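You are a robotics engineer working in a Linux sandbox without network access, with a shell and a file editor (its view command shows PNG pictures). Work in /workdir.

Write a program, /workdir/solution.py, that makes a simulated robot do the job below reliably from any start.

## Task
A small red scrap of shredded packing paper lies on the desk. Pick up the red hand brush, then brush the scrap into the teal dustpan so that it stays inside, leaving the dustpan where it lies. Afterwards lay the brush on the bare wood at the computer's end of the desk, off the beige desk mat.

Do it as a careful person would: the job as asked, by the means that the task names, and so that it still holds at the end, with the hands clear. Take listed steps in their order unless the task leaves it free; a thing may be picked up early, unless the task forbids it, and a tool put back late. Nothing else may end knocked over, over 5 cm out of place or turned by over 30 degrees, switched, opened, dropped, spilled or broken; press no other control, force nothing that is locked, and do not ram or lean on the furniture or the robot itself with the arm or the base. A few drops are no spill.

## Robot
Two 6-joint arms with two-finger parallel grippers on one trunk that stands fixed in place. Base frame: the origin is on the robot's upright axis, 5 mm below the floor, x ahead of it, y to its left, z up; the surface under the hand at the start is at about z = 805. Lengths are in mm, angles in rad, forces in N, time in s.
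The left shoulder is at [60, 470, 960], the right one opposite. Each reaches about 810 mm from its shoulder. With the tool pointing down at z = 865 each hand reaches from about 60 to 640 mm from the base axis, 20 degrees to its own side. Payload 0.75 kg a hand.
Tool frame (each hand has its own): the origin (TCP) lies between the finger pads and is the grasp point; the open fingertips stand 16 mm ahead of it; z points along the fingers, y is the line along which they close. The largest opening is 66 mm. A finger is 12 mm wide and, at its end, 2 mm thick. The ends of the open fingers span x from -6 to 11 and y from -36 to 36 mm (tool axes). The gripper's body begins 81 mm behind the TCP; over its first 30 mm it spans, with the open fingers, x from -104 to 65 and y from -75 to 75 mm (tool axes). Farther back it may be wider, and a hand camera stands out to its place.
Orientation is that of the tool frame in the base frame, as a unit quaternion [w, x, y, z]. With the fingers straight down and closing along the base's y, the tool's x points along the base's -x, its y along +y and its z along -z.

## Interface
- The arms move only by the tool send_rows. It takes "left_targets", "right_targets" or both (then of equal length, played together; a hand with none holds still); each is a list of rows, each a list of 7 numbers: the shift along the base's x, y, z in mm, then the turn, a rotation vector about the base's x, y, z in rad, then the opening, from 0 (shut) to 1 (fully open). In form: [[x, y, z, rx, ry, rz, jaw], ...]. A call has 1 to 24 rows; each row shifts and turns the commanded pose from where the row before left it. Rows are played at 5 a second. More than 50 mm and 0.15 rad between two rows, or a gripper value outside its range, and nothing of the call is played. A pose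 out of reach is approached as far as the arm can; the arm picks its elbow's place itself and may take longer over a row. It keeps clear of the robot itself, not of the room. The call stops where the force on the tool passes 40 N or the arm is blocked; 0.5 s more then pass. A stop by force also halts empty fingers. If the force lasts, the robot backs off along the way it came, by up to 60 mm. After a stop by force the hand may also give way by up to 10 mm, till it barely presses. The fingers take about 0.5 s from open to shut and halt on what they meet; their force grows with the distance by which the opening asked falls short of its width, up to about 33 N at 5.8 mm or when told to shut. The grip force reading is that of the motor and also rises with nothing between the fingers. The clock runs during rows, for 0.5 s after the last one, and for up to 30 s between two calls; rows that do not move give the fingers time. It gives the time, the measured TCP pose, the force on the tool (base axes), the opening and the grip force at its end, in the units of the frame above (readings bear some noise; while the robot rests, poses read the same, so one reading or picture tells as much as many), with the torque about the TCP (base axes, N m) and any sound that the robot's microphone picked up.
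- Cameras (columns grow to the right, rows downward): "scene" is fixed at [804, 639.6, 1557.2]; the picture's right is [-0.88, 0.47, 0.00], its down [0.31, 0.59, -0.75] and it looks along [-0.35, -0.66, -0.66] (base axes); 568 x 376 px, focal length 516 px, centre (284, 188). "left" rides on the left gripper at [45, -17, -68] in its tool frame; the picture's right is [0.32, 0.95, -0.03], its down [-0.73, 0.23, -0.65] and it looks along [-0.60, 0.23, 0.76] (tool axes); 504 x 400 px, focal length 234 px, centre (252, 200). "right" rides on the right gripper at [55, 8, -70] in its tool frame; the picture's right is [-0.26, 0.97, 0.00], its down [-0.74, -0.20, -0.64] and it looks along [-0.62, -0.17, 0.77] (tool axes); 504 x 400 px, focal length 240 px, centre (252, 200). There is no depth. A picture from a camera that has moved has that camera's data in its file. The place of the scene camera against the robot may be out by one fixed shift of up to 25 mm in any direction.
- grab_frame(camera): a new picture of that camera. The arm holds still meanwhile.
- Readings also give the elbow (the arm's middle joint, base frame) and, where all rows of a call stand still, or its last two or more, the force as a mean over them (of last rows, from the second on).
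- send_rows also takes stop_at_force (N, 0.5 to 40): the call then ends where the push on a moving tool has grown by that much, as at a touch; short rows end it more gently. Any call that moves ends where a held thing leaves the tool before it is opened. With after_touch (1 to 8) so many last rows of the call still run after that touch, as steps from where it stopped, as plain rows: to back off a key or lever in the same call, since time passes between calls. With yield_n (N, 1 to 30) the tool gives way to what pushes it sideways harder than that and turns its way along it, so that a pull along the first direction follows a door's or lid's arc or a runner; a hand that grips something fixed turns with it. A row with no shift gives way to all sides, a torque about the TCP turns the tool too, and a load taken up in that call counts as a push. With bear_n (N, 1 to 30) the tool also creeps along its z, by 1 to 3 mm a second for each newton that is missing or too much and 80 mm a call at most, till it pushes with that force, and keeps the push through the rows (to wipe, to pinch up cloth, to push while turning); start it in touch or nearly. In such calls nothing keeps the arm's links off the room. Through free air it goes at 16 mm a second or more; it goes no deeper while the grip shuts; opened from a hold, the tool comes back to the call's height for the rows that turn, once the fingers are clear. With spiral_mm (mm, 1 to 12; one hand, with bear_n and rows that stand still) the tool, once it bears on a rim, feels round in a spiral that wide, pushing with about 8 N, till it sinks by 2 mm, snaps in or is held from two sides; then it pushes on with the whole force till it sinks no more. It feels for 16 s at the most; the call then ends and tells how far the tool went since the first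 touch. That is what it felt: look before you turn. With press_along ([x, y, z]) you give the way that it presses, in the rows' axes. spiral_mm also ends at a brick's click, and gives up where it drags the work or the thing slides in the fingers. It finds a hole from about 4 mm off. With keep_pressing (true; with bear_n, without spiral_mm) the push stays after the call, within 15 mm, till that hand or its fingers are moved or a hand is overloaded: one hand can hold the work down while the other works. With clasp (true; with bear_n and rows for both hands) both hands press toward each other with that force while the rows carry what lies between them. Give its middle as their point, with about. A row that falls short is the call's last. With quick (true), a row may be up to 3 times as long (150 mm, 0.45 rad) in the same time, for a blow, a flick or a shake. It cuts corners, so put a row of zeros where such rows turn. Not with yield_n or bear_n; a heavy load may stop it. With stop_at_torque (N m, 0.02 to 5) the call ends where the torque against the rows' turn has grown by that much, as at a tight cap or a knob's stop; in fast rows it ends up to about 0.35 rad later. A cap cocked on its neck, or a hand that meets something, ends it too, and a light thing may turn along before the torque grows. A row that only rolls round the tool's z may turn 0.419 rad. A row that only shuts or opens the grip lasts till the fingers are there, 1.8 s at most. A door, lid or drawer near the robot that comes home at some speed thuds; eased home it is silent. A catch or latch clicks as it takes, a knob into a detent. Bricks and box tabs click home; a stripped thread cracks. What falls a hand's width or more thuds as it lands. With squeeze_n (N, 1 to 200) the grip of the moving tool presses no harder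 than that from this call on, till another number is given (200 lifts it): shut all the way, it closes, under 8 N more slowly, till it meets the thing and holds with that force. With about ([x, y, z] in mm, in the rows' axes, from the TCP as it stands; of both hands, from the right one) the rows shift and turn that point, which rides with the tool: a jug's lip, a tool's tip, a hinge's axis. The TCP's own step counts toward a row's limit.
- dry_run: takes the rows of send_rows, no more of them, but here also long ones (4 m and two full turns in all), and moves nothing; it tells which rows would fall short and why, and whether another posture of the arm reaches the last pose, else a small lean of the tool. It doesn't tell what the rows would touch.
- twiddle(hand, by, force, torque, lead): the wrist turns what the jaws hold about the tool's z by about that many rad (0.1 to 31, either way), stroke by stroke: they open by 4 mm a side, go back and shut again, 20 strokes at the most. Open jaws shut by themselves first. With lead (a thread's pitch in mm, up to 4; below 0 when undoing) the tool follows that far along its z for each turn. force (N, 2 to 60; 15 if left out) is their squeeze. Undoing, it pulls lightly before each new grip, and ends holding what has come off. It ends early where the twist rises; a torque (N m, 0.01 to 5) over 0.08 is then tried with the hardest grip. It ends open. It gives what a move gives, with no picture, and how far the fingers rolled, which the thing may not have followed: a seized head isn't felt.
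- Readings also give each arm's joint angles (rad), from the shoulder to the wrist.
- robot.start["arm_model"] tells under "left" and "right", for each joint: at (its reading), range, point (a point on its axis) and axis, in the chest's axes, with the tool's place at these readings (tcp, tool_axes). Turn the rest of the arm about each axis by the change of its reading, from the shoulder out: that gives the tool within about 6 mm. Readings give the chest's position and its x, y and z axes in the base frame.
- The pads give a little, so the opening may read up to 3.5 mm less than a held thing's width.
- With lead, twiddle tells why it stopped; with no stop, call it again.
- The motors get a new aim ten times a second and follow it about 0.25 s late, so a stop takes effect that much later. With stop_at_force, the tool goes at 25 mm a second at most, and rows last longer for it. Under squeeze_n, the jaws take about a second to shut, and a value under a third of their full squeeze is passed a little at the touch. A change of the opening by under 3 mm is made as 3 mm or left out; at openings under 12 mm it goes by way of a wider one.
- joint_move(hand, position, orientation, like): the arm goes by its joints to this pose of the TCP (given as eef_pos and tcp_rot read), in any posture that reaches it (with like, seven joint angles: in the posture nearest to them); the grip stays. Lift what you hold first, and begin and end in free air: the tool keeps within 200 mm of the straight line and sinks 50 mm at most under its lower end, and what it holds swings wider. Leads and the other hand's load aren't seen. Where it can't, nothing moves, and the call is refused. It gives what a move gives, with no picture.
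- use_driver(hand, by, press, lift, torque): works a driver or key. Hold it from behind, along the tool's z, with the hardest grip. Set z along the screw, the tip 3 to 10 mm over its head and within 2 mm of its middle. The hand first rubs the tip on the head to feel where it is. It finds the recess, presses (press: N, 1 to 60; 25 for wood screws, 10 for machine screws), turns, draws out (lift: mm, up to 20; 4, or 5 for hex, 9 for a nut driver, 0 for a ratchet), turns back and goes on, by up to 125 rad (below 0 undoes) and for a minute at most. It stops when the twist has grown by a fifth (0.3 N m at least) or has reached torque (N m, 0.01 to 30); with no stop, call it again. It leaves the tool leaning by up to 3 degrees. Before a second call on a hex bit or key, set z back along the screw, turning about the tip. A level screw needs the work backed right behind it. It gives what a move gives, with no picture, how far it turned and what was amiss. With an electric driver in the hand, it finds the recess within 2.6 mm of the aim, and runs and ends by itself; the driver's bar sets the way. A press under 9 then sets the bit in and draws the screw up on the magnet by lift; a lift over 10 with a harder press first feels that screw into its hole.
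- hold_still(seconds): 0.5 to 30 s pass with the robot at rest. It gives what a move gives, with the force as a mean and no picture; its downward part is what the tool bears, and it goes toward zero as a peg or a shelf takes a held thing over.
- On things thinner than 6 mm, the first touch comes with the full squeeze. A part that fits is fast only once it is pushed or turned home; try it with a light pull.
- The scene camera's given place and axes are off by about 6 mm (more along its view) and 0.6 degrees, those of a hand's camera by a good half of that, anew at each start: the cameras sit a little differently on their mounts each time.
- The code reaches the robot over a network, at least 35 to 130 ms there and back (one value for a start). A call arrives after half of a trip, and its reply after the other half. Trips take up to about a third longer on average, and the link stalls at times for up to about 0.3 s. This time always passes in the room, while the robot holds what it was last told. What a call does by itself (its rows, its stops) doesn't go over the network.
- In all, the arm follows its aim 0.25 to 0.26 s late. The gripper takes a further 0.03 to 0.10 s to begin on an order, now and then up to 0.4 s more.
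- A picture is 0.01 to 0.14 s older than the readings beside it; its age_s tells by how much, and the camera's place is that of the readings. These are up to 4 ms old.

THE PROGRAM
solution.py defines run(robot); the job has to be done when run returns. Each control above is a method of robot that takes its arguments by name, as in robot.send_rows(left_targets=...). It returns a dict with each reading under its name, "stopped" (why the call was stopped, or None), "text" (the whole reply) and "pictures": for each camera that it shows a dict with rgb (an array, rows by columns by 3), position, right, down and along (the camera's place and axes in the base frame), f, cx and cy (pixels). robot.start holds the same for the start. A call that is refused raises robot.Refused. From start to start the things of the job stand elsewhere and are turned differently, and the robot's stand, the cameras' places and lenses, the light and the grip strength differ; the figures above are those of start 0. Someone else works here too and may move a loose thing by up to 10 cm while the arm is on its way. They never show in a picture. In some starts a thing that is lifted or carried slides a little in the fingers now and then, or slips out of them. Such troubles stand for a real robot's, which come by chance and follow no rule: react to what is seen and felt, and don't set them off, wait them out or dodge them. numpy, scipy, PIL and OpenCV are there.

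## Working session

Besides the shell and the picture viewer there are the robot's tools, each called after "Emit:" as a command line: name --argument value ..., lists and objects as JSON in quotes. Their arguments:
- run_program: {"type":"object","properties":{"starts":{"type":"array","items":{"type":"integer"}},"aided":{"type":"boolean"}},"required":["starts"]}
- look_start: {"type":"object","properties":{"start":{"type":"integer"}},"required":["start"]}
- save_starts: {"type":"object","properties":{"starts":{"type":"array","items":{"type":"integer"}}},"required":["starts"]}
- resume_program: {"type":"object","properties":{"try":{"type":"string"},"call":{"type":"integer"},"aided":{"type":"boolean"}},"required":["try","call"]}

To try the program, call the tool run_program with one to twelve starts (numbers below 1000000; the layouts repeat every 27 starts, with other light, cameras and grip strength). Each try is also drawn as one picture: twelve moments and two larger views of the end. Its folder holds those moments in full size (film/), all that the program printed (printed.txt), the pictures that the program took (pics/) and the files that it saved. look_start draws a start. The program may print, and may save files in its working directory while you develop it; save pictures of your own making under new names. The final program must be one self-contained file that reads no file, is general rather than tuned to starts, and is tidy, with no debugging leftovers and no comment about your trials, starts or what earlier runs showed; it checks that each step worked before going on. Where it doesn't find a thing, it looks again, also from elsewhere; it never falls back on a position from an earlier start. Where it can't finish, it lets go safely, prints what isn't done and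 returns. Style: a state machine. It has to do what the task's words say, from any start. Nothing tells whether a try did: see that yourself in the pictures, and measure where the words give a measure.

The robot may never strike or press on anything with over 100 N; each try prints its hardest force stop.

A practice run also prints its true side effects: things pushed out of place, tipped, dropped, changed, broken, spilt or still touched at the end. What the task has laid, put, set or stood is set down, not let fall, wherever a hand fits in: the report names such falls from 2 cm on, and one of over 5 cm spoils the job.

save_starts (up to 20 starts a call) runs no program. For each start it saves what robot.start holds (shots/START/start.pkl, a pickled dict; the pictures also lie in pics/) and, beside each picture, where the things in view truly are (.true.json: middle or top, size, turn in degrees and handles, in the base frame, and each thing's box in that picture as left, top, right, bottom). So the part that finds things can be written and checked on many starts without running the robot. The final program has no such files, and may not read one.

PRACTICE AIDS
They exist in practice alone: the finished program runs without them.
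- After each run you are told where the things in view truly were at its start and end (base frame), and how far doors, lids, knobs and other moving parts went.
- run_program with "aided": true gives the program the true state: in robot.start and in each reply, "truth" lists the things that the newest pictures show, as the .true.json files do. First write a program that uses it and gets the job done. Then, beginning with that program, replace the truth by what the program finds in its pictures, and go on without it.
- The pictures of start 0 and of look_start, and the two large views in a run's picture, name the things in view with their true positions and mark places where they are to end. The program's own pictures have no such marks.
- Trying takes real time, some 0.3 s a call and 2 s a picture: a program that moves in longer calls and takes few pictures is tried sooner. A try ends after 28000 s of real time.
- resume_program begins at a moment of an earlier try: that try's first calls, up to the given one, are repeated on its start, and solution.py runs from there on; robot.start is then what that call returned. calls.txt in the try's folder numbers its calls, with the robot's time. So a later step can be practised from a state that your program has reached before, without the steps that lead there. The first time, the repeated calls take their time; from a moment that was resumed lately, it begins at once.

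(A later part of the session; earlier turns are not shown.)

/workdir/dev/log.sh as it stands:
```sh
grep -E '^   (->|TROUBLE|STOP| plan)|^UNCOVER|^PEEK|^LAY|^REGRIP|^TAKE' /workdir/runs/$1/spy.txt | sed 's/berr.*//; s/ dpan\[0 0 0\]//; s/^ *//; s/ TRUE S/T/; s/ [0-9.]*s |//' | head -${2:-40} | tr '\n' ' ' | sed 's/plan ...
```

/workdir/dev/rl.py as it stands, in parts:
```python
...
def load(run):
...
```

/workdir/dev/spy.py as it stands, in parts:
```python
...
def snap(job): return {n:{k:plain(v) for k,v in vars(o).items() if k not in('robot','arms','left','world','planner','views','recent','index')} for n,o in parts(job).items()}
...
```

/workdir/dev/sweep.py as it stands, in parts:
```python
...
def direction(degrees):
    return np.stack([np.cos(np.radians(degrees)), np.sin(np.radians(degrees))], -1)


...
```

Emit:
run_program --starts '[732,759,786,742,752,779,754,781,748,745]' --aided true

```text
start 732: the program ran to its end; ended at 134 s after 68 calls; force stops 0; side effects: hand brush is still touched; picture: runs/075_start732/film.png
truly, at the start (base frame, mm): hand brush middle [458.0, 174.0, 845.0], turned -91.0 degrees; paper shred middle [339.0, -84.0, 804.0], turned -8.0 degrees; dustpan top [609.0, -170.0, 808.0], turned -5.0 degrees; standing desk right end top [543.0, -88.0, 803.0], turned -91.0 degrees; computer glass door middle [531.0, -477.0, 928.0], turned to 0.0 degrees (shut 0.0, open 100.0); desk down button middle [274.0, -157.0, 740.0], slid to -0.0 (shut 0.0, open 2.0); desk up button middle [275.0, -128.0, 740.0], slid to -0.0 (shut 0.0, open 2.0); dustpan middle [571.0, -167.0, 835.0], turned -5.0 degrees; mouse middle [612.0, 292.0, 826.0], turned -103.0 degrees
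truly, at the end (base frame, mm): hand brush middle [656.0, -93.0, 906.0], turned -45.0 degrees; paper shred middle [692.0, -166.0, 810.0], turned -80.0 degrees; dustpan top [606.0, -177.0, 808.0], turned -6.0 degrees; standing desk right end top [543.0, -88.0, 803.0], turned -91.0 degrees; dustpan middle [568.0, -173.0, 835.0], turned -6.0 degrees; computer glass door middle [531.0, -477.0, 928.0], turned to 0.0 degrees (shut 0.0, open 100.0); mini radio tuning dial middle [847.0, 102.0, 1014.0], turned to 0.0 degrees (shut 0.0, open 270.0); mini radio power button middle [854.0, 91.0, 980.0], slid to -0.0 (shut 0.0, open 2.0); keycap box middle [882.0, -81.0, 857.0], turned -95.0 degrees; mini radio middle [887.0, 125.0, 999.0], turned -91.0 degrees; mouse scroll wheel middle [639.0, 279.0, 833.0], turned to 0.0 degrees (shut 0.0, open 360.0); mouse middle [612.0, 292.0, 826.0], turned -103.0 degrees; spare keyboard middle [830.0, 256.0, 893.0], turned -91.0 degrees; computer middle [760.0, -502.0, 913.0], turned -91.0 degrees
truly, parts that move: computer glass door turns from 0 (shut) to 100 (open) degrees: 0 at the start, 0 to 0 on the way, 0 at the end; desk down button slides from 0 (shut) to 2 (open) mm: -0 at the start, -0 to -0 on the way, -0 at the end; desk up button slides from 0 (shut) to 2 (open) mm: -0 at the start, -0 to -0 on the way, -0 at the end; desk keyboard second control key slides from 0 (shut) to 4 (open) mm: -0 at the start, -0 to -0 on the way, -0 at the end; desk keyboard menu key slides from 0 (shut) to 4 (open) mm: -0 at the start, -0 to -0 on the way, -0 at the end; desk keyboard second shift key slides from 0 (shut) to 4 (open) mm: -0 at the start, -0 to -0 on the way, -0 at the end; desk keyboard enter key slides from 0 (shut) to 4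 (open) mm: -0 at the start, -0 to -0 on the way, -0 at the end; desk keyboard backslash key slides from 0 (shut) to 4 (open) mm: -0 at the start, -0 to -0 on the way, -0 at the end
Not done: the scrap is not in the dustpan.
Not done: the brush has not been seen to lie on the bare wood.
strokes 3 troubles 0 t 133.9 wall 572 cpu 25
   -> S[46 -19]  TRUE S[49 -20 a106 t32] dpan[-3 -6 -1] berr[2 -2 z1 y-0.3] gap 42/46 grip[-252 0 64] w21.6

start 759: the program ran to its end; ended at 203 s after 100 calls; force stops 0; side effects: hand brush is still touched; picture: runs/075_start759/film.png
truly, at the start (base frame, mm): hand brush middle [458.0, 174.0, 845.0], turned -91.0 degrees; paper shred middle [339.0, -84.0, 804.0], turned -8.0 degrees; dustpan top [609.0, -170.0, 808.0], turned -5.0 degrees; standing desk right end top [543.0, -88.0, 803.0], turned -91.0 degrees; mouse middle [612.0, 292.0, 826.0], turned -103.0 degrees; desk up button middle [275.0, -128.0, 740.0], slid to -0.0 (shut 0.0, open 2.0); desk sitting height button middle [274.0, -186.0, 740.0], slid to -0.0 (shut 0.0, open 2.0); desk standing height button middle [273.0, -215.0, 740.0], slid to -0.0 (shut 0.0, open 2.0); desk down button middle [274.0, -157.0, 740.0], slid to -0.0 (shut 0.0, open 2.0); computer glass door middle [531.0, -477.0, 928.0], turned to 0.0 degrees (shut 0.0, open 100.0)
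truly, at the end (base frame, mm): hand brush middle [645.0, -107.0, 907.0], turned -46.0 degrees; paper shred middle [691.0, -158.0, 809.0], turned -94.0 degrees; dustpan top [606.0, -175.0, 808.0], turned -5.0 degrees; standing desk right end top [543.0, -88.0, 803.0], turned -91.0 degrees; dustpan middle [568.0, -171.0, 835.0], turned -5.0 degrees; mini radio tuning dial middle [847.0, 102.0, 1014.0], turned to 0.0 degrees (shut 0.0, open 270.0); mini radio power button middle [854.0, 91.0, 980.0], slid to -0.0 (shut 0.0, open 2.0); keycap box middle [880.0, -80.0, 857.0], turned -95.0 degrees; computer glass door middle [531.0, -477.0, 928.0], turned to 0.0 degrees (shut 0.0, open 100.0); mini radio middle [887.0, 125.0, 999.0], turned -91.0 degrees; mouse middle [612.0, 292.0, 826.0], turned -103.0 degrees; toadstool figure middle [882.0, 125.0, 1103.0], turned -71.0 degrees; spare keyboard middle [830.0, 256.0, 893.0], turned -91.0 degrees
truly, parts that move: desk up button slides from 0 (shut) to 2 (open) mm: -0 at the start, -0 to -0 on the way, -0 at the end; desk sitting height button slides from 0 (shut) to 2 (open) mm: -0 at the start, -0 to -0 on the way, -0 at the end; desk standing height button slides from 0 (shut) to 2 (open) mm: -0 at the start, -0 to -0 on the way, -0 at the end; desk down button slides from 0 (shut) to 2 (open) mm: -0 at the start, -0 to -0 on the way, -0 at the end; computer glass door turns from 0 (shut) to 100 (open) degrees: 0 at the start, 0 to 0 on the way, 0 at the end; desk keyboard second control key slides from 0 (shut) to 4 (open) mm: -0 at the start, -0 to -0 on the way, -0 at the end; desk keyboard menu key slides from 0 (shut) to 4 (open) mm: -0 at the start, -0 to -0 on the way, -0 at the end; desk keyboard second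 shift key slides from 0 (shut) to 4 (open) mm: -0 at the start, -0 to -0 on the way, -0 at the end
Not done: the scrap is not in the dustpan.
Not done: the brush has not been seen to lie on the bare wood.
strokes 4 troubles 0 t 202.4 wall 943 cpu 34
   -> S[53 -27]  TRUE S[50 -24 a91 t180] dpan[-3 -4 0] berr[4 -3 z0 y0.2] gap 35/46 grip[-255 -1 61] w21.3

start 786: the program ran to its end; ended at 132 s after 63 calls; force stops 0; side effects: hand brush is still touched; picture: runs/075_start786/film.png
truly, at the start (base frame, mm): hand brush middle [458.0, 174.0, 845.0], turned -91.0 degrees; paper shred middle [339.0, -84.0, 804.0], turned -8.0 degrees; dustpan top [609.0, -170.0, 808.0], turned -5.0 degrees; desk sitting height button middle [274.0, -186.0, 740.0], slid to -0.0 (shut 0.0, open 2.0); desk down button middle [274.0, -157.0, 740.0], slid to -0.0 (shut 0.0, open 2.0); desk up button middle [275.0, -128.0, 740.0], slid to -0.0 (shut 0.0, open 2.0); dustpan middle [571.0, -167.0, 835.0], turned -5.0 degrees; computer glass door middle [531.0, -477.0, 928.0], turned to 0.0 degrees (shut 0.0, open 100.0)
truly, at the end (base frame, mm): hand brush middle [652.0, -95.0, 904.0], turned -45.0 degrees; paper shred middle [692.0, -152.0, 809.0], turned -87.0 degrees; dustpan top [606.0, -174.0, 808.0], turned -5.0 degrees; standing desk right end top [543.0, -88.0, 803.0], turned -91.0 degrees; dustpan middle [569.0, -170.0, 835.0], turned -5.0 degrees; computer glass door middle [531.0, -477.0, 928.0], turned to 0.0 degrees (shut 0.0, open 100.0); mini radio tuning dial middle [847.0, 102.0, 1014.0], turned to 0.0 degrees (shut 0.0, open 270.0); mini radio power button middle [854.0, 91.0, 980.0], slid to -0.0 (shut 0.0, open 2.0); keycap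 box middle [882.0, -81.0, 857.0], turned -93.0 degrees; mini radio middle [887.0, 125.0, 999.0], turned -91.0 degrees; mouse scroll wheel middle [639.0, 279.0, 833.0], turned to 0.0 degrees (shut 0.0, open 360.0); monitor power button middle [837.0, 206.0, 1015.0], slid to -0.0 (shut 0.0, open 2.0); mouse middle [612.0, 292.0, 826.0], turned -103.0 degrees; toadstool figure middle [882.0, 125.0, 1103.0], turned -71.0 degrees; spare keyboard middle [830.0, 256.0, 893.0], turned -91.0 degrees; computer middle [760.0, -502.0, 913.0], turned -91.0 degrees
truly, parts that move: desk sitting height button slides from 0 (shut) to 2 (open) mm: -0 at the start, -0 to -0 on the way, -0 at the end; desk down button slides from 0 (shut) to 2 (open) mm: -0 at the start, -0 to -0 on the way, -0 at the end; desk up button slides from 0 (shut) to 2 (open) mm: -0 at the start, -0 to -0 on the way, -0 at the end; computer glass door turns from 0 (shut) to 100 (open) degrees: 0 at the start, 0 to 0 on the way, 0 at the end; monitor power button slides from 0 (shut) to 2 (open) mm: -0 at the start, -0 to -0 on the way, -0 at the end; desk keyboard function key slides from 0 (shut) to 4 (open) mm: -0 at the start, -0 to -0 on the way, -0 at the end; mini radio tuning dial turns from 0 (shut) to 270 (open) degrees: 0 at the start, 0 to 0 on the way, 0 at the end; desk keyboard second alt key slides from 0 (shut) to 4 (open) mm: -0 at the start, -0 to -0 on the way, -0 at the end
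Not done: the scrap is not in the dustpan.
Not done: the brush has not been seen to lie on the bare wood.
strokes 3 troubles 0 t 131.4 wall 523 cpu 23
   -> S[49 -24]  TRUE S[51 -29 a98 t0] dpan[-2 -3 0] berr[-1 -3 z-1 y0.2] gap 42/48 grip[-253 0 63] w21.7

start 742: the program ran to its end; ended at 165 s after 74 calls; force stops 0; side effects: hand brush is still touched; picture: runs/075_start742/film.png
truly, at the start (base frame, mm): hand brush middle [449.0, 126.0, 832.0], turned -95.0 degrees; paper shred middle [325.0, -43.0, 792.0], turned -66.0 degrees; dustpan top [543.0, -228.0, 795.0], turned -10.0 degrees; mouse middle [610.0, 233.0, 813.0], turned -107.0 degrees; computer glass door middle [481.0, -529.0, 916.0], turned to 0.0 degrees (shut 0.0, open 100.0); dustpan middle [506.0, -221.0, 822.0], turned -10.0 degrees
truly, at the end (base frame, mm): hand brush middle [592.0, -155.0, 898.0], turned -50.0 degrees; dustpan top [544.0, -227.0, 796.0], turned -10.0 degrees; standing desk right end top [517.0, -142.0, 791.0], turned -95.0 degrees; dustpan middle [507.0, -220.0, 823.0], turned -10.0 degrees; mini radio tuning dial middle [833.0, 29.0, 1002.0], turned to 0.0 degrees (shut 0.0, open 270.0); mini radio power button middle [840.0, 17.0, 968.0], slid to -0.0 (shut 0.0, open 2.0); computer glass door middle [481.0, -529.0, 916.0], turned to 0.0 degrees (shut 0.0, open 100.0); keycap box middle [850.0, -153.0, 845.0], turned -94.0 degrees; mouse middle [610.0, 233.0, 814.0], turned -107.0 degrees; mini radio middle [874.0, 49.0, 987.0], turned -95.0 degrees; monitor power button middle [829.0, 133.0, 1002.0], slid to -0.0 (shut 0.0, open 2.0); spare keyboard middle [825.0, 184.0, 881.0], turned -95.0 degrees
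truly, parts that move: computer glass door turns from 0 (shut) to 100 (open) degrees: 0 at the start, 0 to 0 on the way, 0 at the end; desk keyboard function key slides from 0 (shut) to 4 (open) mm: -0 at the start, -0 to -0 on the way, -0 at the end; monitor power button slides from 0 (shut) to 2 (open) mm: -0 at the start, -0 to -0 on the way, -0 at the end; desk keyboard second alt key slides from 0 (shut) to 4 (open) mm: -0 at the start, -0 to -0 on the way, -0 at the end; desk keyboard second control key slides from 0 (shut) to 4 (open) mm: -0 at the start, -0 to -0 on the way, -0 at the end; desk keyboard menu key slides from 0 (shut) to 4 (open) mm: -0 at the start, -0 to -0 on the way, -0 at the end; desk keyboard second shift key slides from 0 (shut) to 4 (open) mm: -0 at the start, -0 to -0 on the way, -0 at the end; desk keyboard enter key slides from 0 (shut) to 4 (open) mm: -0 at the start, -0 to -0 on the way, -0 at the end
Not done: the scrap is not in the dustpan.
Not done: the brush has not been seen to lie on the bare wood.
strokes 3 troubles 0 t 164.9 wall 735 cpu 38
   -> S?  TRUE S[49 -27 a94 t180] dpan[1 1 0] berr[2 -4 z-3 y-0.3] gap 72/71 grip[-260 1 63] w21.4

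start 752: the program ran to its end; ended at 318 s after 143 calls; force stops 0; side effects: hand brush is still touched; picture: runs/075_start752/film.png
truly, at the start (base frame, mm): hand brush middle [442.0, 166.0, 840.0], turned -93.0 degrees; paper shred middle [322.0, 22.0, 799.0], turned 75.0 degrees; dustpan top [546.0, -173.0, 803.0], turned -21.0 degrees; standing desk right end top [520.0, -98.0, 798.0], turned -93.0 degrees; desk up button middle [251.0, -130.0, 735.0], slid to -0.0 (shut 0.0, open 2.0); desk down button middle [249.0, -159.0, 735.0], slid to -0.0 (shut 0.0, open 2.0); desk sitting height button middle [248.0, -188.0, 735.0], slid to -0.0 (shut 0.0, open 2.0); desk standing height button middle [247.0, -217.0, 735.0], slid to -0.0 (shut 0.0, open 2.0); dustpan middle [511.0, -160.0, 830.0], turned -21.0 degrees
truly, at the end (base frame, mm): hand brush middle [609.0, -117.0, 903.0], turned -61.0 degrees; paper shred middle [697.0, -162.0, 800.0], turned 69.0 degrees; dustpan top [544.0, -175.0, 804.0], turned -21.0 degrees; standing desk right end top [520.0, -98.0, 799.0], turned -93.0 degrees; dustpan middle [509.0, -162.0, 830.0], turned -21.0 degrees; computer glass door middle [497.0, -487.0, 923.0], turned to 0.0 degrees (shut 0.0, open 100.0); mini radio tuning dial middle [829.0, 83.0, 1010.0], turned to 0.0 degrees (shut 0.0, open 270.0); keycap box middle [860.0, -113.0, 853.0], turned -96.0 degrees; mini radio middle [870.0, 105.0, 995.0], turned -93.0 degrees; monitor power button middle [822.0, 187.0, 1010.0], slid to -0.0 (shut 0.0, open 2.0); computer middle [725.0, -519.0, 908.0], turned -93.0 degrees; spare keyboard middle [816.0, 238.0, 888.0], turned -93.0 degrees; elephant plush middle [794.0, -488.0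, 1234.0]
truly, parts that move: desk up button slides from 0 (shut) to 2 (open) mm: -0 at the start, -0 to -0 on the way, -0 at the end; desk down button slides from 0 (shut) to 2 (open) mm: -0 at the start, -0 to -0 on the way, -0 at the end; desk sitting height button slides from 0 (shut) to 2 (open) mm: -0 at the start, -0 to -0 on the way, -0 at the end; desk standing height button slides from 0 (shut) to 2 (open) mm: -0 at the start, -0 to -0 on the way, -0 at the end; monitor power button slides from 0 (shut) to 2 (open) mm: -0 at the start, -0 to -0 on the way, -0 at the end; desk keyboard backslash key slides from 0 (shut) to 4 (open) mm: -0 at the start, -0 to -0 on the way, -0 at the end; mini radio tuning dial turns from 0 (shut) to 270 (open) degrees: 0 at the start, 0 to 0 on the way, 0 at the end; desk keyboard backspace key slides from 0 (shut) to 4 (open) mm: -0 at the start, -0 to -0 on the way, -0 at the end
Not done: the scrap is not in the dustpan.
Not done: the brush has not been seen to lie on the bare wood.
strokes 5 troubles 0 t 317.4 wall 1420 cpu 63
   -> S?  TRUE S[-4 -67 a90 t0] dpan[-2 -2 0] berr[0 -1 z-1 y-0.7] gap 67/67 grip[-259 0 58] w21.6

start 779: the program ran to its end; ended at 340 s after 159 calls; force stops 0; side effects: hand brush is still touched; picture: runs/075_start779/film.png
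truly, at the start (base frame, mm): hand brush middle [442.0, 166.0, 840.0], turned -93.0 degrees; paper shred middle [322.0, 22.0, 799.0], turned 75.0 degrees; dustpan top [546.0, -173.0, 803.0], turned -21.0 degrees; standing desk right end top [520.0, -98.0, 798.0], turned -93.0 degrees; dustpan middle [511.0, -160.0, 830.0], turned -21.0 degrees; computer glass door middle [497.0, -487.0, 923.0], turned to 0.0 degrees (shut 0.0, open 100.0); mouse middle [599.0, 280.0, 821.0], turned -105.0 degrees
truly, at the end (base frame, mm): hand brush middle [600.0, -131.0, 900.0], turned -61.0 degrees; paper shred middle [703.0, -217.0, 800.0], turned 102.0 degrees; dustpan top [544.0, -175.0, 804.0], turned -20.0 degrees; standing desk right end top [520.0, -98.0, 799.0], turned -93.0 degrees; dustpan middle [509.0, -162.0, 830.0], turned -20.0 degrees; keycap box middle [862.0, -115.0, 853.0], turned -95.0 degrees; computer glass door middle [497.0, -487.0, 923.0], turned to 0.0 degrees (shut 0.0, open 100.0); monitor power button middle [822.0, 187.0, 1010.0], slid to -0.0 (shut 0.0, open 2.0); mouse middle [599.0, 280.0, 822.0], turned -105.0 degrees; toadstool figure middle [865.0, 105.0, 1098.0], turned -73.0 degrees; spare keyboard middle [816.0, 238.0, 888.0], turned -93.0 degrees
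truly, parts that move: computer glass door turns from 0 (shut) to 100 (open) degrees: 0 at the start, 0 to 0 on the way, 0 at the end; desk keyboard enter key slides from 0 (shut) to 4 (open) mm: -0 at the start, -0 to -0 on the way, -0 at the end; desk keyboard backslash key slides from 0 (shut) to 4 (open) mm: -0 at the start, -0 to -0 on the way, -0 at the end; monitor power button slides from 0 (shut) to 2 (open) mm: -0 at the start, -0 to -0 on the way, -0 at the end; desk keyboard backspace key slides from 0 (shut) to 4 (open) mm: -0 at the start, -0 to -0 on the way, -0 at the end; desk keyboard equals key slides from 0 (shut) to 4 (open) mm: -0 at the start, -0 to -0 on the way, -0 at the end; desk keyboard second control key slides from 0 (shut) to 4 (open) mm: -0 at the start, -0 to -0 on the way, -0 at the end; desk keyboard menu key slides from 0 (shut) to 4 (open) mm: -0 at the start, -0 to -0 on the way, -0 at the end
Trouble in find_scrap: right hand out of reach, approached as far as the arm can
strokes 5 troubles 1 t 339.6 wall 1507 cpu 67
 not self.spot_scrap(self.suspects()):
           ~~~~~~~~~~~~~~~^^^^^^^^^^^^^^^^^
  File "solution.py", line

start 754: the program ran to its end; ended at 276 s after 147 calls; force stops 0; side effects: hand brush is still touched; picture: runs/075_start754/film.png
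truly, at the start (base frame, mm): hand brush middle [417.0, 164.0, 847.0], turned -90.0 degrees; paper shred middle [323.0, -169.0, 807.0], turned -1.0 degrees; dustpan top [587.0, -173.0, 810.0], turned 0.0 degrees; computer glass door middle [498.0, -487.0, 930.0], turned to 0.0 degrees (shut 0.0, open 100.0); mouse middle [570.0, 283.0, 828.0], turned -102.0 degrees; dustpan middle [549.0, -173.0, 837.0], turned 0.0 degrees; desk keyboard second control key middle [561.0, 430.0, 835.0], slid to -0.0 (shut 0.0, open 4.0); desk keyboard second shift key middle [580.0, 445.0, 835.0], slid to -0.0 (shut 0.0, open 4.0)
truly, at the end (base frame, mm): 
truly, parts that move: computer glass door turns from 0 (shut) to 100 (open) degrees: 0 at the start, 0 to 0 on the way, 0 at the end; desk keyboard second control key slides from 0 (shut) to 4 (open) mm: -0 at the start, -0 to -0 on the way, -0 at the end; desk keyboard second shift key slides from 0 (shut) to 4 (open) mm: -0 at the start, -0 to -0 on the way, -0 at the end; desk keyboard enter key slides from 0 (shut) to 4 (open) mm: -0 at the start, -0 to -0 on the way, -0 at the end; monitor power button slides from 0 (shut) to 2 (open) mm: -0 at the start, -0 to -0 on the way, -0 at the end; desk keyboard quote key slides from 0 (shut) to 4 (open) mm: -0 at the start, -0 to -0 on the way, -0 at the end; mini radio tuning dial turns from 0 (shut) to 270 (open) degrees: 0 at the start, 0 to 0 on the way, 0 at the end; desk keyboard open-bracket key slides from 0 (shut) to 4 (open) mm: -0 at the start, -0 to -0 on the way, -0 at the end
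Not done: the scrap is not in the dustpan.
Not done: the brush has not been seen to lie on the bare wood.
strokes 4 troubles 0 t 275.7 wall 1189 cpu 50
   -> S[113 -73]  TRUE S[1 -86 a173 t174] dpan[1 0 0] berr[83 90 z65 y32.7] gap 45/44 grip[-259 0 62] w21.7

start 781: the program ran to its end; ended at 402 s after 201 calls; force stops 0; side effects: dustpan is still touched; hand brush is still touched; picture: runs/075_start781/film.png
truly, at the start (base frame, mm): hand brush middle [417.0, 164.0, 847.0], turned -90.0 degrees; paper shred middle [323.0, -169.0, 807.0], turned -1.0 degrees; dustpan top [587.0, -173.0, 810.0], turned 0.0 degrees; standing desk right end top [506.0, -98.0, 805.0], turned -90.0 degrees; desk standing height button middle [238.0, -228.0, 742.0], slid to -0.0 (shut 0.0, open 2.0); desk sitting height button middle [238.0, -199.0, 742.0], slid to -0.0 (shut 0.0, open 2.0); desk down button middle [238.0, -170.0, 742.0], slid to -0.0 (shut 0.0, open 2.0); desk up button middle [238.0, -141.0, 742.0], slid to -0.0 (shut 0.0, open 2.0); computer glass door middle [498.0, -487.0, 930.0], turned to 0.0 degrees (shut 0.0, open 100.0); dustpan middle [549.0, -173.0, 837.0], turned 0.0 degrees; mouse middle [570.0, 283.0, 828.0], turned -102.0 degrees
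truly, at the end (base frame, mm): 
truly, parts that move: desk standing height button slides from 0 (shut) to 2 (open) mm: -0 at the start, -0 to -0 on the way, -0 at the end; desk sitting height button slides from 0 (shut) to 2 (open) mm: -0 at the start, -0 to -0 on the way, -0 at the end; desk down button slides from 0 (shut) to 2 (open) mm: -0 at the start, -0 to -0 on the way, -0 at the end; desk up button slides from 0 (shut) to 2 (open) mm: -0 at the start, -0 to -0 on the way, -0 at the end; computer glass door turns from 0 (shut) to 100 (open) degrees: 0 at the start, 0 to 0 on the way, 0 at the end; desk keyboard second control key slides from 0 (shut) to 4 (open) mm: -0 at the start, -0 to -0 on the way, -0 at the end; desk keyboard menu key slides from 0 (shut) to 4 (open) mm: -0 at the start, -0 to -0 on the way, -0 at the end; desk keyboard second shift key slides from 0 (shut) to 4 (open) mm: -0 at the start, -0 to -0 on the way, -0 at the end
Trouble in find_scrap: the brush is not where it should be
strokes 5 troubles 1 t 401.6 wall 1516 cpu 60
^^^^^^^^^^^^^^^^^^^^^^^^^^^^^^^^^^^^
  File "solution.py", line 1401, in steadied_drag
    self.move("right",

start 748: the program ran to its end; ended at 340 s after 148 calls; force stops 0; side effects: hand brush is still touched; picture: runs/075_start748/film.png
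truly, at the start (base frame, mm): hand brush middle [418.0, 144.0, 839.0], turned -95.0 degrees; paper shred middle [282.0, -150.0, 799.0], turned -43.0 degrees; dustpan top [494.0, -204.0, 802.0], turned -2.0 degrees; standing desk right end top [485.0, -124.0, 797.0], turned -95.0 degrees; desk up button middle [216.0, -145.0, 734.0], slid to -0.0 (shut 0.0, open 2.0); dustpan middle [456.0, -203.0, 829.0], turned -2.0 degrees; computer glass door middle [447.0, -511.0, 922.0], turned to 0.0 degrees (shut 0.0, open 100.0); desk sitting height button middle [210.0, -203.0, 734.0], slid to -0.0 (shut 0.0, open 2.0); desk standing height button middle [208.0, -232.0, 734.0], slid to -0.0 (shut 0.0, open 2.0); desk down button middle [213.0, -174.0, 734.0], slid to -0.0 (shut 0.0, open 2.0); mouse middle [580.0, 251.0, 820.0], turned -107.0 degrees; mouse scroll wheel middle [607.0, 236.0, 827.0], turned to -0.0 degrees (shut 0.0, open 360.0)
truly, at the end (base frame, mm): 
truly, parts that move: desk up button slides from 0 (shut) to 2 (open) mm: -0 at the start, -0 to -0 on the way, -0 at the end; computer glass door turns from 0 (shut) to 100 (open) degrees: 0 at the start, 0 to 0 on the way, 0 at the end; desk sitting height button slides from 0 (shut) to 2 (open) mm: -0 at the start, -0 to -0 on the way, -0 at the end; desk standing height button slides from 0 (shut) to 2 (open) mm: -0 at the start, -0 to -0 on the way, -0 at the end; desk down button slides from 0 (shut) to 2 (open) mm: -0 at the start, -0 to -0 on the way, -0 at the end; mouse scroll wheel turns from 0 (shut) to 360 (open) degrees: -0 at the start, -0 to -0 on the way, -0 at the end; desk keyboard function key slides from 0 (shut) to 4 (open) mm: -0 at the start, -0 to -0 on the way, -0 at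 the end; monitor power button slides from 0 (shut) to 2 (open) mm: -0 at the start, -0 to -0 on the way, -0 at the end
strokes 6 troubles 0 t 340.4 wall 1511 cpu 82
 not self.spot_scrap(self.suspects()):
           ~~~~~~~~~~~~~~~^^^^^^^^^^^^^^^^^
  File "solution.py", line

start 745: the program ran to its end; ended at 136 s after 75 calls; force stops 0; side effects: hand brush is still touched; picture: runs/075_start745/film.png
truly, at the start (base frame, mm): hand brush middle [416.0, 133.0, 847.0], turned -93.0 degrees; paper shred middle [329.0, 21.0, 807.0], turned 57.0 degrees; dustpan top [541.0, -218.0, 811.0], turned 0.0 degrees; standing desk right end top [493.0, -132.0, 806.0], turned -93.0 degrees; dustpan middle [503.0, -218.0, 837.0], turned 0.0 degrees; computer glass door middle [469.0, -520.0, 931.0], turned to 0.0 degrees (shut 0.0, open 100.0); mouse middle [573.0, 246.0, 829.0], turned -105.0 degrees; mouse scroll wheel middle [601.0, 232.0, 836.0], turned to -0.0 degrees (shut 0.0, open 360.0)
truly, at the end (base frame, mm): hand brush middle [579.0, -138.0, 915.0], turned -40.0 degrees; dustpan top [541.0, -218.0, 811.0], turned 0.0 degrees; standing desk right end top [493.0, -132.0, 806.0], turned -93.0 degrees; dustpan middle [503.0, -218.0, 838.0], turned 0.0 degrees; computer glass door middle [469.0, -520.0, 931.0], turned to 0.0 degrees (shut 0.0, open 100.0); mini radio tuning dial middle [802.0, 49.0, 1017.0], turned to 0.0 degrees (shut 0.0, open 270.0); mini radio power button middle [810.0, 38.0, 983.0], slid to -0.0 (shut 0.0, open 2.0); computer middle [697.0, -552.0, 916.0], turned -93.0 degrees; keycap box middle [830.0, -138.0, 860.0], turned -85.0 degrees; mouse scroll wheel middle [601.0, 232.0, 836.0], turned to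 -0.0 degrees (shut 0.0, open 360.0); mini radio middle [843.0, 71.0, 1002.0], turned -93.0 degrees; mouse middle [573.0, 246.0, 829.0], turned -105.0 degrees; monitor power button middle [796.0, 154.0, 1018.0], slid to -0.0 (shut 0.0, open 2.0); toadstool figure middle [838.0, 71.0, 1106.0], turned -73.0 degrees; spare keyboard middle [790.0, 204.0, 896.0], turned -93.0 degrees
truly, parts that move: computer glass door turns from 0 (shut) to 100 (open) degrees: 0 at the start, 0 to 0 on the way, 0 at the end; mouse scroll wheel turns from 0 (shut) to 360 (open) degrees: -0 at the start, -0 to -0 on the way, -0 at the end; desk keyboard second control key slides from 0 (shut) to 4 (open) mm: -0 at the start, -0 to -0 on the way, -0 at the end; desk keyboard second shift key slides from 0 (shut) to 4 (open) mm: -0 at the start, -0 to -0 on the way, -0 at the end; desk keyboard enter key slides from 0 (shut) to 4 (open) mm: -0 at the start, -0 to -0 on the way, -0 at the end; desk keyboard backslash key slides from 0 (shut) to 4 (open) mm: -0 at the start, -0 to -0 on the way, -0 at the end; monitor power button slides from 0 (shut) to 2 (open) mm: -0 at the start, -0 to -0 on the way, -0 at the end; desk keyboard backspace key slides from 0 (shut) to 4 (open) mm: -0 at the start, -0 to -0 on the way, -0 at the end
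Not done: the scrap is not in the dustpan.
Not done: the brush has not been seen to lie on the bare wood.
strokes 3 troubles 0 t 136.1 wall 606 cpu 30
   -> S?  TRUE S[53 -31 a96 t90] dpan[0 0 0] berr[2 -2 z-2 y-0.1] gap 65/68 grip[-263 0 61] w21.5
```

```bash
cd /workdir/dev && rm EARLY; for s in 759 752 779 754 781 748; do echo "== $s"; sh log.sh 075_start$s 40 | tail -n +2 | cut -c1-230; done
```

```text
== 759
 plan 14.1 phi100/100 h-68 p4-4 r0 ->[255 -178] +3 -> S[251 -169] T[252 -168 a107 t0]  
 plan 12.3 phi0/0 h-5 p12-12 r2 ->[-22 -160] +2 -> S[-25 -162] T[-22 -163 a88 t0]  
 plan 9.3 CORNER phi-88/-93 h-72 p4-10 r3 ->[58 -36] +1 -> S[-2 -60] T[0 -58 a105 t81] dpan[-2 -3 -1]  
 plan 7.8 CORNER phi-88/-92 h-72 p6-11 r3 ->[58 -25] +1 -> S[53 -27] T[50 -24 a91 t180] dpan[-3 -4 0]  

== 752
 plan 13.8 phi88/88 h-83 p10-10 r1 ->[255 -178] +3 -> S[247 -184] T[245 -183 a127 t0]  
 plan 12.8 phi0/0 h-29 p12-12 r1 ->[-22 -146] +2 -> S[-29 -144] T[-26 -145 a82 t0]  
 plan 9.2 CORNER phi-88/-88 h-83 p4-10 r4 ->[58 -36] +1 -> S[-5 -70] T[-4 -70 a90 t0] dpan[-1 0 0]  
 plan 9.6 CORNER phi-88/-88 h-84 p6-11 r5 ->[58 -36] +1 -> S? T[-5 -68 a90 t0] dpan[-3 -1 0]  REGRIP @92 t196 TAKE_HANDLE @103 t223 -> S[-6 -68] T[-5 -68 a90 t0] dpan[-3 -1 0]  
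 plan 9.9 CORNER phi-88/-88 h-83 p6-11 r5 ->[58 -34] +1 -> S? T[-4 -67 a90 t0] dpan[-2 -2 0]  

== 779
 plan 13.9 phi88/88 h-83 p10-10 r1 ->[255 -178] +3 -> S[248 -181] T[251 -181 a119 t0]  
 plan 12.4 phi0/0 h-28 p12-12 r2 ->[-22 -146] +2 -> S[-27 -151] T[-25 -153 a83 t0]  
 plan 9.6 CORNER phi-88/-88 h-82 p4-10 r4 ->[58 -36] +1 TROUBLE right hand out of reach, approached as far as the arm can T[-15 -46 a112 t0] dpan[-1 -1 0]  -> S? T[-15 -46 a112 t0] dpan[-1 -1 0]  -> S? T[-15 -4
 plan 3.3 phi180/180 h-29 p30-30 r2 ->[115 -45] +0 -> S[-15 -43] T[-15 -45 a112 t0]  
 plan 8.7 CORNER phi-88/-88 h-82 p4-10 r4 ->[58 -8] +1 -> S[-21 -49] T[-20 -46 a115 t0] dpan[1 -1 0]  
 plan 10.1 CORNER phi-88/-88 h-82 p6-11 r5 ->[58 -14] +1 

== 754
 plan 20.2 phi88/88 h-37 p6-6 r1 ->[255 -178] +4 -> S[254 -180] T[398 -4 a179 t0]  
 plan 39.4 phi0/0 h-4 p12-12 r2 ->[38 -160] +3 -> S[22 -164] T[398 -4 a179 t0]  
 plan 17.5 phi-22/-22 h-3 p12-12 r4 ->[-15 -146] +2 -> S[-11 -147] T[-11 -146 a36 t0]  
 plan 19.6 CORNER phi-88/-94 h-69 p4-10 r14 ->[58 -36] +1 -> S? T[1 -86 a173 t174] dpan[1 0 0]  
 plan 4.0 phi193/193 h-25 p22-22 r2 ->[98 -45] +0 -> S? T[1 -86 a173 t174] dpan[1 0 0]  PEEK @104 t185 -> S? T[1 -86 a173 t174] dpan[1 0 0]  UNCOVER @110 t192 -> S[50 -58] T[1 -86 a173 t174] dpan[1 0 0]  
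 plan 5.1 phi193/193 h-21 p30-30 r3 ->[115 -66] +0 -> S[113 -73] T[1 -86 a173 t174] dpan[1 0 0]  

== 781
 plan 19.4 phi100/100 h-41 p6-6 r1 ->[300 -160] +4 -> S[291 -155] T[290 -154 a138 t0]  
 plan 18.5 phi0/0 h1 p12-12 r1 ->[38 -160] +3 -> S[36 -162] T[290 -154 a138 t0]  
 plan 16.0 phi-15/-15 h-1 p12-12 r5 ->[-15 -146] +2 -> S[-11 -148] T[-9 -148 a88 t0]  
 plan 7.5 CORNER phi-88/-94 h-69 p4-10 r2 ->[58 -36] +1 -> S? T[-2 -69 a90 t1] dpan[2 0 0]  
 plan 3.9 phi193/193 h-21 p30-30 r2 ->[115 -45] +0 TROUBLE the brush is not where it should be T[-2 -69 a90 t1] dpan[2 0 0]  -> S? T[-2 -69 a90 t1] dpan[2 0 0]  -> S? T[-2 -69 a90 t1] dpan[2 0 0]  PEEK @130 t22
 plan 6.9 CORNER phi-88/-91 h-66 p4-10 r1 ->[58 -45] +1 -> S[5 -48] T[5 -47 a83 t80] dpan[1 -1 -1]  
 plan 6.2 phi-88/-88 h-39 p14-14 r2 ->[60 24] +1 -> S[9 -36] T[1 -49 a107 t81] dpan[1 -1 -1]  
 plan 5.6 phi-112/-88 h-19 p6-6 r2 ->[60 24] +1 

== 748
 plan 15.0 phi88/88 h-67 p10-10 r3 ->[255 -84] +4 -> S[257 -82] T[347 -47 a139 t0]  
 plan 14.0 phi88/88 h-1 p10-10 r1 ->[255 -160] +4 -> S[263 -170] T[347 -47 a139 t0]  
 plan 10.1 phi15/15 h-18 p12-12 r1 ->[-15 -160] +2 -> S[-11 -162] T[347 -47 a139 t0]  
 plan 7.5 CORNER phi-88/-94 h-71 p4-10 r2 ->[58 -36] +1 -> S[-2 -58] T[347 -47 a139 t0]  
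 plan 7.3 CORNER phi-88/-94 h-71 p6-11 r2 ->[58 -24] +1 -> S? T[347 -47 a139 t0]  
 plan 3.5 phi180/180 h-26 p30-30 r1 ->[98 -45] +0 -> S[-5 -53] T[347 -47 a139 t0]  
 plan 7.2 CORNER phi-88/-94 h-71 p6-11 r2 ->[58 -21] +1 
```

```bash
cd /workdir/dev && cat > e74.py <<'E'
import sys,pickle,glob,numpy as np,sweep,spy
from sweep import *
rows=[]
for d in sorted(glob.glob('/workdir/runs/0[67]*_start*')):
    run=d.split('/')[-1]
    if int(run[:3]) not in (68,69,70,71,74,75): continue
    L=pickle.load(open(d+'/log.pkl','rb'));S=pickle.load(open(d+'/snap.pkl','rb'));ks=list(S);T={};seq=[]
    for o in L:
        tr=o.get('truth') or []
        if isinstance(tr,dict): tr=tr['things']
        now={t['name']+('_top' if 'top' in t else ''):t for t in tr};T.update(now)
        P=T.get('dustpan');s=now.get('paper shred')
        if P and s:
            pc=np.array(P['centre'][:2])+171.5*direction(P['yaw']);h=P['yaw']+180
            seq.append((*((np.array(s['centre'][:2])-pc)@direction([h,h+90]).T).round().astype(int).tolist(),int((s['yaw']-h)%180),int(s['tilt'])))
        else: seq.append(None)
    for i,k in enumerate(ks[:-1]):
        if k[1] not in('push_in','sweep_round') or not S[k]['job']['stroke'].get('lead_in'): continue
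        calls=[n for n in range(k[0]+1,ks[i+1][0]+1) if 'left_targets' in L[n]['call'][1]]
        tr=[seq[n] for n in calls]
        if len(tr)<3 or not seq[k[0]] or not all(tr[-3:]): continue
        pre=tr[-2] if run<'069' else tr[-3]
        rows.append((seq[k[0]][1]>-120,pre[2],'%s.%s L%d %d,%d a%d > %d,%d a%d > %d,%d t%d %s'%(run[1:3],run[9:],int(run[9:])%27,*seq[k[0]][:3],*pre[:3],*tr[-1][:2],tr[-1][3],'OK' if tr[-1][0]>20 else 'x')))
rows.sort()
for a,b in zip(rows[::2],rows[1::2]+[(0,0,'')]): print('%-62s| %s'%(a[2],b[2]))
E
python e74.py
```

```text
68.499 L13 -18,-165 a86 > 17,-51 a10 > 66,-38 t0 OK           | 71.673 L25 -5,-151 a88 > -19,-75 a34 > -19,-74 t0 x
74.727 L25 -5,-153 a89 > -11,-83 a39 > -12,-70 t0 x           | 70.610 L16 -27,-159 a81 > -8,-76 a51 > 34,-26 t116 OK
70.607 L13 -30,-148 a75 > -9,-81 a52 > 19,-54 t169 x          | 69.592 L25 -7,-152 a91 > -16,-117 a58 > -20,-109 t0 x
69.556 L16 -29,-166 a82 > -13,-91 a65 > 53,-25 t90 OK         | 69.542 L2 -29,-169 a86 > -10,-85 a67 > 46,-35 t162 OK
69.553 L13 -30,-149 a83 > -10,-88 a71 > -2,-61 t171 x         | 69.564 L24 -15,-166 a86 > -5,-91 a73 > 1,-50 t175 x
70.596 L2 -10,-163 a80 > -6,-93 a74 > 47,-43 t164 OK          | 69.563 L23 -26,-153 a83 > -5,-74 a75 > -4,-79 t0 x
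69.590 L23 -24,-148 a82 > -6,-77 a75 > -4,-73 t0 x            | 70.618 L24 -20,-165 a86 > -7,-93 a75 > 49,-42 t35 OK
75.745 L16 -10,-152 a79 > -5,-71 a80 > 53,-30 t90 OK          | 70.619 L25 -7,-148 a91 > -3,-88 a82 > 46,-39 t15 OK
68.488 L2 -22,-165 a90 > 5,-62 a84 > 64,-27 t0 OK             | 74.715 L13 -28,-150 a75 > 10,-63 a85 > 46,-50 t17 OK
68.510 L24 -26,-162 a85 > -2,-69 a86 > 62,-29 t0 OK           | 74.718 L16 -28,-162 a81 > -3,-67 a89 > 51,-28 t0 OK
68.509 L23 -18,-165 a86 > -1,-32 a90 > -11,9 t0 x             | 68.516 L3 -11,-163 a90 > -3,-60 a90 > 91,13 t0 OK
69.543 L3 -19,-161 a89 > -2,-90 a90 > 35,-48 t10 OK           | 69.563 L23 -22,-164 a72 > -3,-68 a90 > -3,-70 t0 x
69.565 L25 -10,-161 a91 > -3,-89 a90 > 58,-34 t0 OK           | 70.617 L23 -26,-163 a86 > -2,-70 a90 > -3,-21 t0 x
71.661 L13 -21,-146 a75 > -2,-63 a90 > -2,-65 t0 x            | 71.664 L16 -25,-164 a82 > -2,-55 a90 > 7,-46 t170 x
71.671 L23 -22,-164 a87 > -3,-49 a90 > -2,-46 t0 x            | 74.705 L3 -16,-169 a89 > -3,-63 a90 > -2,-58 t0 x
75.732 L3 -19,-161 a80 > -2,-58 a90 > 49,-19 t33 OK           | 75.752 L23 -26,-145 a82 > -2,-67 a90 > -2,-67 t0 x
75.779 L23 -25,-153 a83 > -2,-44 a90 > -13,-42 t0 x           | 74.726 L24 -13,-165 a86 > 4,-65 a92 > 53,-31 t180 OK
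70.597 L3 -20,-165 a103 > -11,-98 a95 > -5,-56 t173 x         | 70.644 L23 -20,-165 a87 > 1,-46 a99 > 1,-39 t80 x
71.698 L23 -25,-146 a82 > 8,-47 a100 > 52,-28 t0 OK           | 75.759 L3 -22,-163 a88 > 2,-55 a103 > 2,-55 t81 x
71.678 L3 -21,-166 a89 > 0,-66 a106 > 0,-67 t9 x              | 68.502 L16 -14,-158 a81 > 3,-63 a109 > 55,-34 t90 OK
71.672 L24 -15,-161 a85 > 11,-61 a109 > 60,-34 t0 OK          | 71.651 L3 -21,-163 a102 > 0,-63 a112 > 2,-67 t171 x
74.704 L2 -28,-145 a167 > -12,-68 a114 > 74,-11 t0 OK         | 75.742 L13 -34,-148 a83 > 26,-45 a114 > 50,-27 t180 OK
68.511 L25 -9,-156 a176 > -7,-60 a118 > 26,-27 t170 OK        | 68.489 L3 -15,-171 a113 > 2,-53 a119 > 77,5 t180 OK
71.661 L13 -29,-127 a97 > -8,-77 a124 > -8,-77 t0 x           | 75.786 L3 -14,-164 a89 > 20,-59 a125 > 51,-31 t0 OK
74.725 L23 -18,-163 a130 > -9,-75 a129 > -9,-75 t0 x          | 71.688 L13 -31,-146 a81 > 30,-49 a134 > 51,-28 t0 OK
70.613 L19 -15,-17 a1 > -12,-16 a1 > 53,23 t0 OK              | 70.613 L19 -16,-21 a25 > -13,-19 a25 > -12,-13 t0 x
69.553 L13 -12,-43 a25 > -17,-39 a26 > -2,-49 t171 x          | 71.671 L23 -4,-48 a90 > -3,-39 a89 > -3,-37 t0 x
70.597 L3 -2,-69 a90 > -2,-69 a90 > -2,-70 t180 x             | 74.705 L3 -5,-72 a92 > -3,-62 a90 > -2,-66 t0 x
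75.752 L23 -5,-68 a90 > -3,-65 a90 > -3,-65 t0 x              | 75.752 L23 -6,-70 a90 > -2,-64 a90 > -2,-64 t0 x
71.671 L23 -2,-38 a90 > -3,-6 a91 > -3,26 t0 x                | 70.644 L23 -4,-37 a96 > -2,-36 a92 > -3,-35 t7 x
69.563 L23 -3,-62 a96 > -3,-60 a93 > -3,-61 t0 x              | 70.617 L23 -5,-27 a93 > -4,-25 a93 > 34,17 t170 OK
71.661 L13 -10,-56 a88 > -5,-54 a93 > -5,-54 t0 x             | 69.563 L23 -13,-90 a94 > -3,-62 a96 > -3,-62 t0 x
74.705 L3 -8,-69 a90 > -5,-67 a96 > -2,-69 t0 x               | 71.661 L13 -3,-65 a90 > -6,-56 a99 > -5,-55 t0 x
71.661 L13 -4,-56 a99 > -4,-56 a99 > -4,-56 t0 x              | 71.661 L13 -4,-56 a99 > -4,-50 a100 > -3,-56 t0 x
68.509 L23 -7,28 a109 > -4,32 a103 > -5,32 t0 x               | 68.509 L23 -9,24 a114 > -7,27 a110 > -7,27 t0 x
69.553 L13 -6,-94 a111 > -6,-87 a111 > 18,-22 t10 x           | 75.779 L23 -14,-46 a112 > -12,-44 a112 > -18,-44 t0 x
68.509 L23 -9,24 a114 > -8,26 a114 > -8,26 t0 x               | 74.725 L23 -12,-72 a128 > -1,-48 a114 > 2,-47 t171 x
68.509 L23 -10,22 a115 > -6,24 a115 > -6,24 t0 x              | 68.509 L23 -9,24 a115 > -7,27 a115 > -7,27 t0 x
75.759 L3 -3,-57 a104 > 5,-50 a116 > 50,-26 t180 OK           | 68.509 L23 -12,8 a97 > -6,24 a117 > -6,30 t0 x
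70.644 L23 -11,-55 a99 > -7,-34 a117 > -7,-27 t0 x            | 69.553 L13 -5,-52 a126 > -4,-51 a119 > -8,-52 t180 x
71.651 L3 -10,-80 a115 > -9,-39 a121 > -11,-42 t0 x           | 71.651 L3 -13,-44 a122 > -12,-39 a122 > -12,-39 t0 x
71.651 L3 -5,-77 a113 > -1,-68 a122 > -8,-76 t0 x             | 71.651 L3 0,-68 a124 > 4,-67 a122 > -2,-75 t171 x
71.678 L3 -8,-80 a112 > -9,-61 a122 > -9,-61 t0 x             | 75.779 L23 -24,-44 a114 > -27,-13 a123 > -27,-12 t0 x
71.678 L3 -12,-71 a125 > -8,-68 a124 > -8,-68 t0 x            | 71.678 L3 -11,-72 a118 > -10,-61 a125 > -10,-61 t0 x
71.678 L3 -12,-71 a127 > -10,-66 a126 > -9,-66 t0 x           | 69.564 L24 -3,-116 a7 > -1,-107 a147 > 63,-61 t180 OK
```

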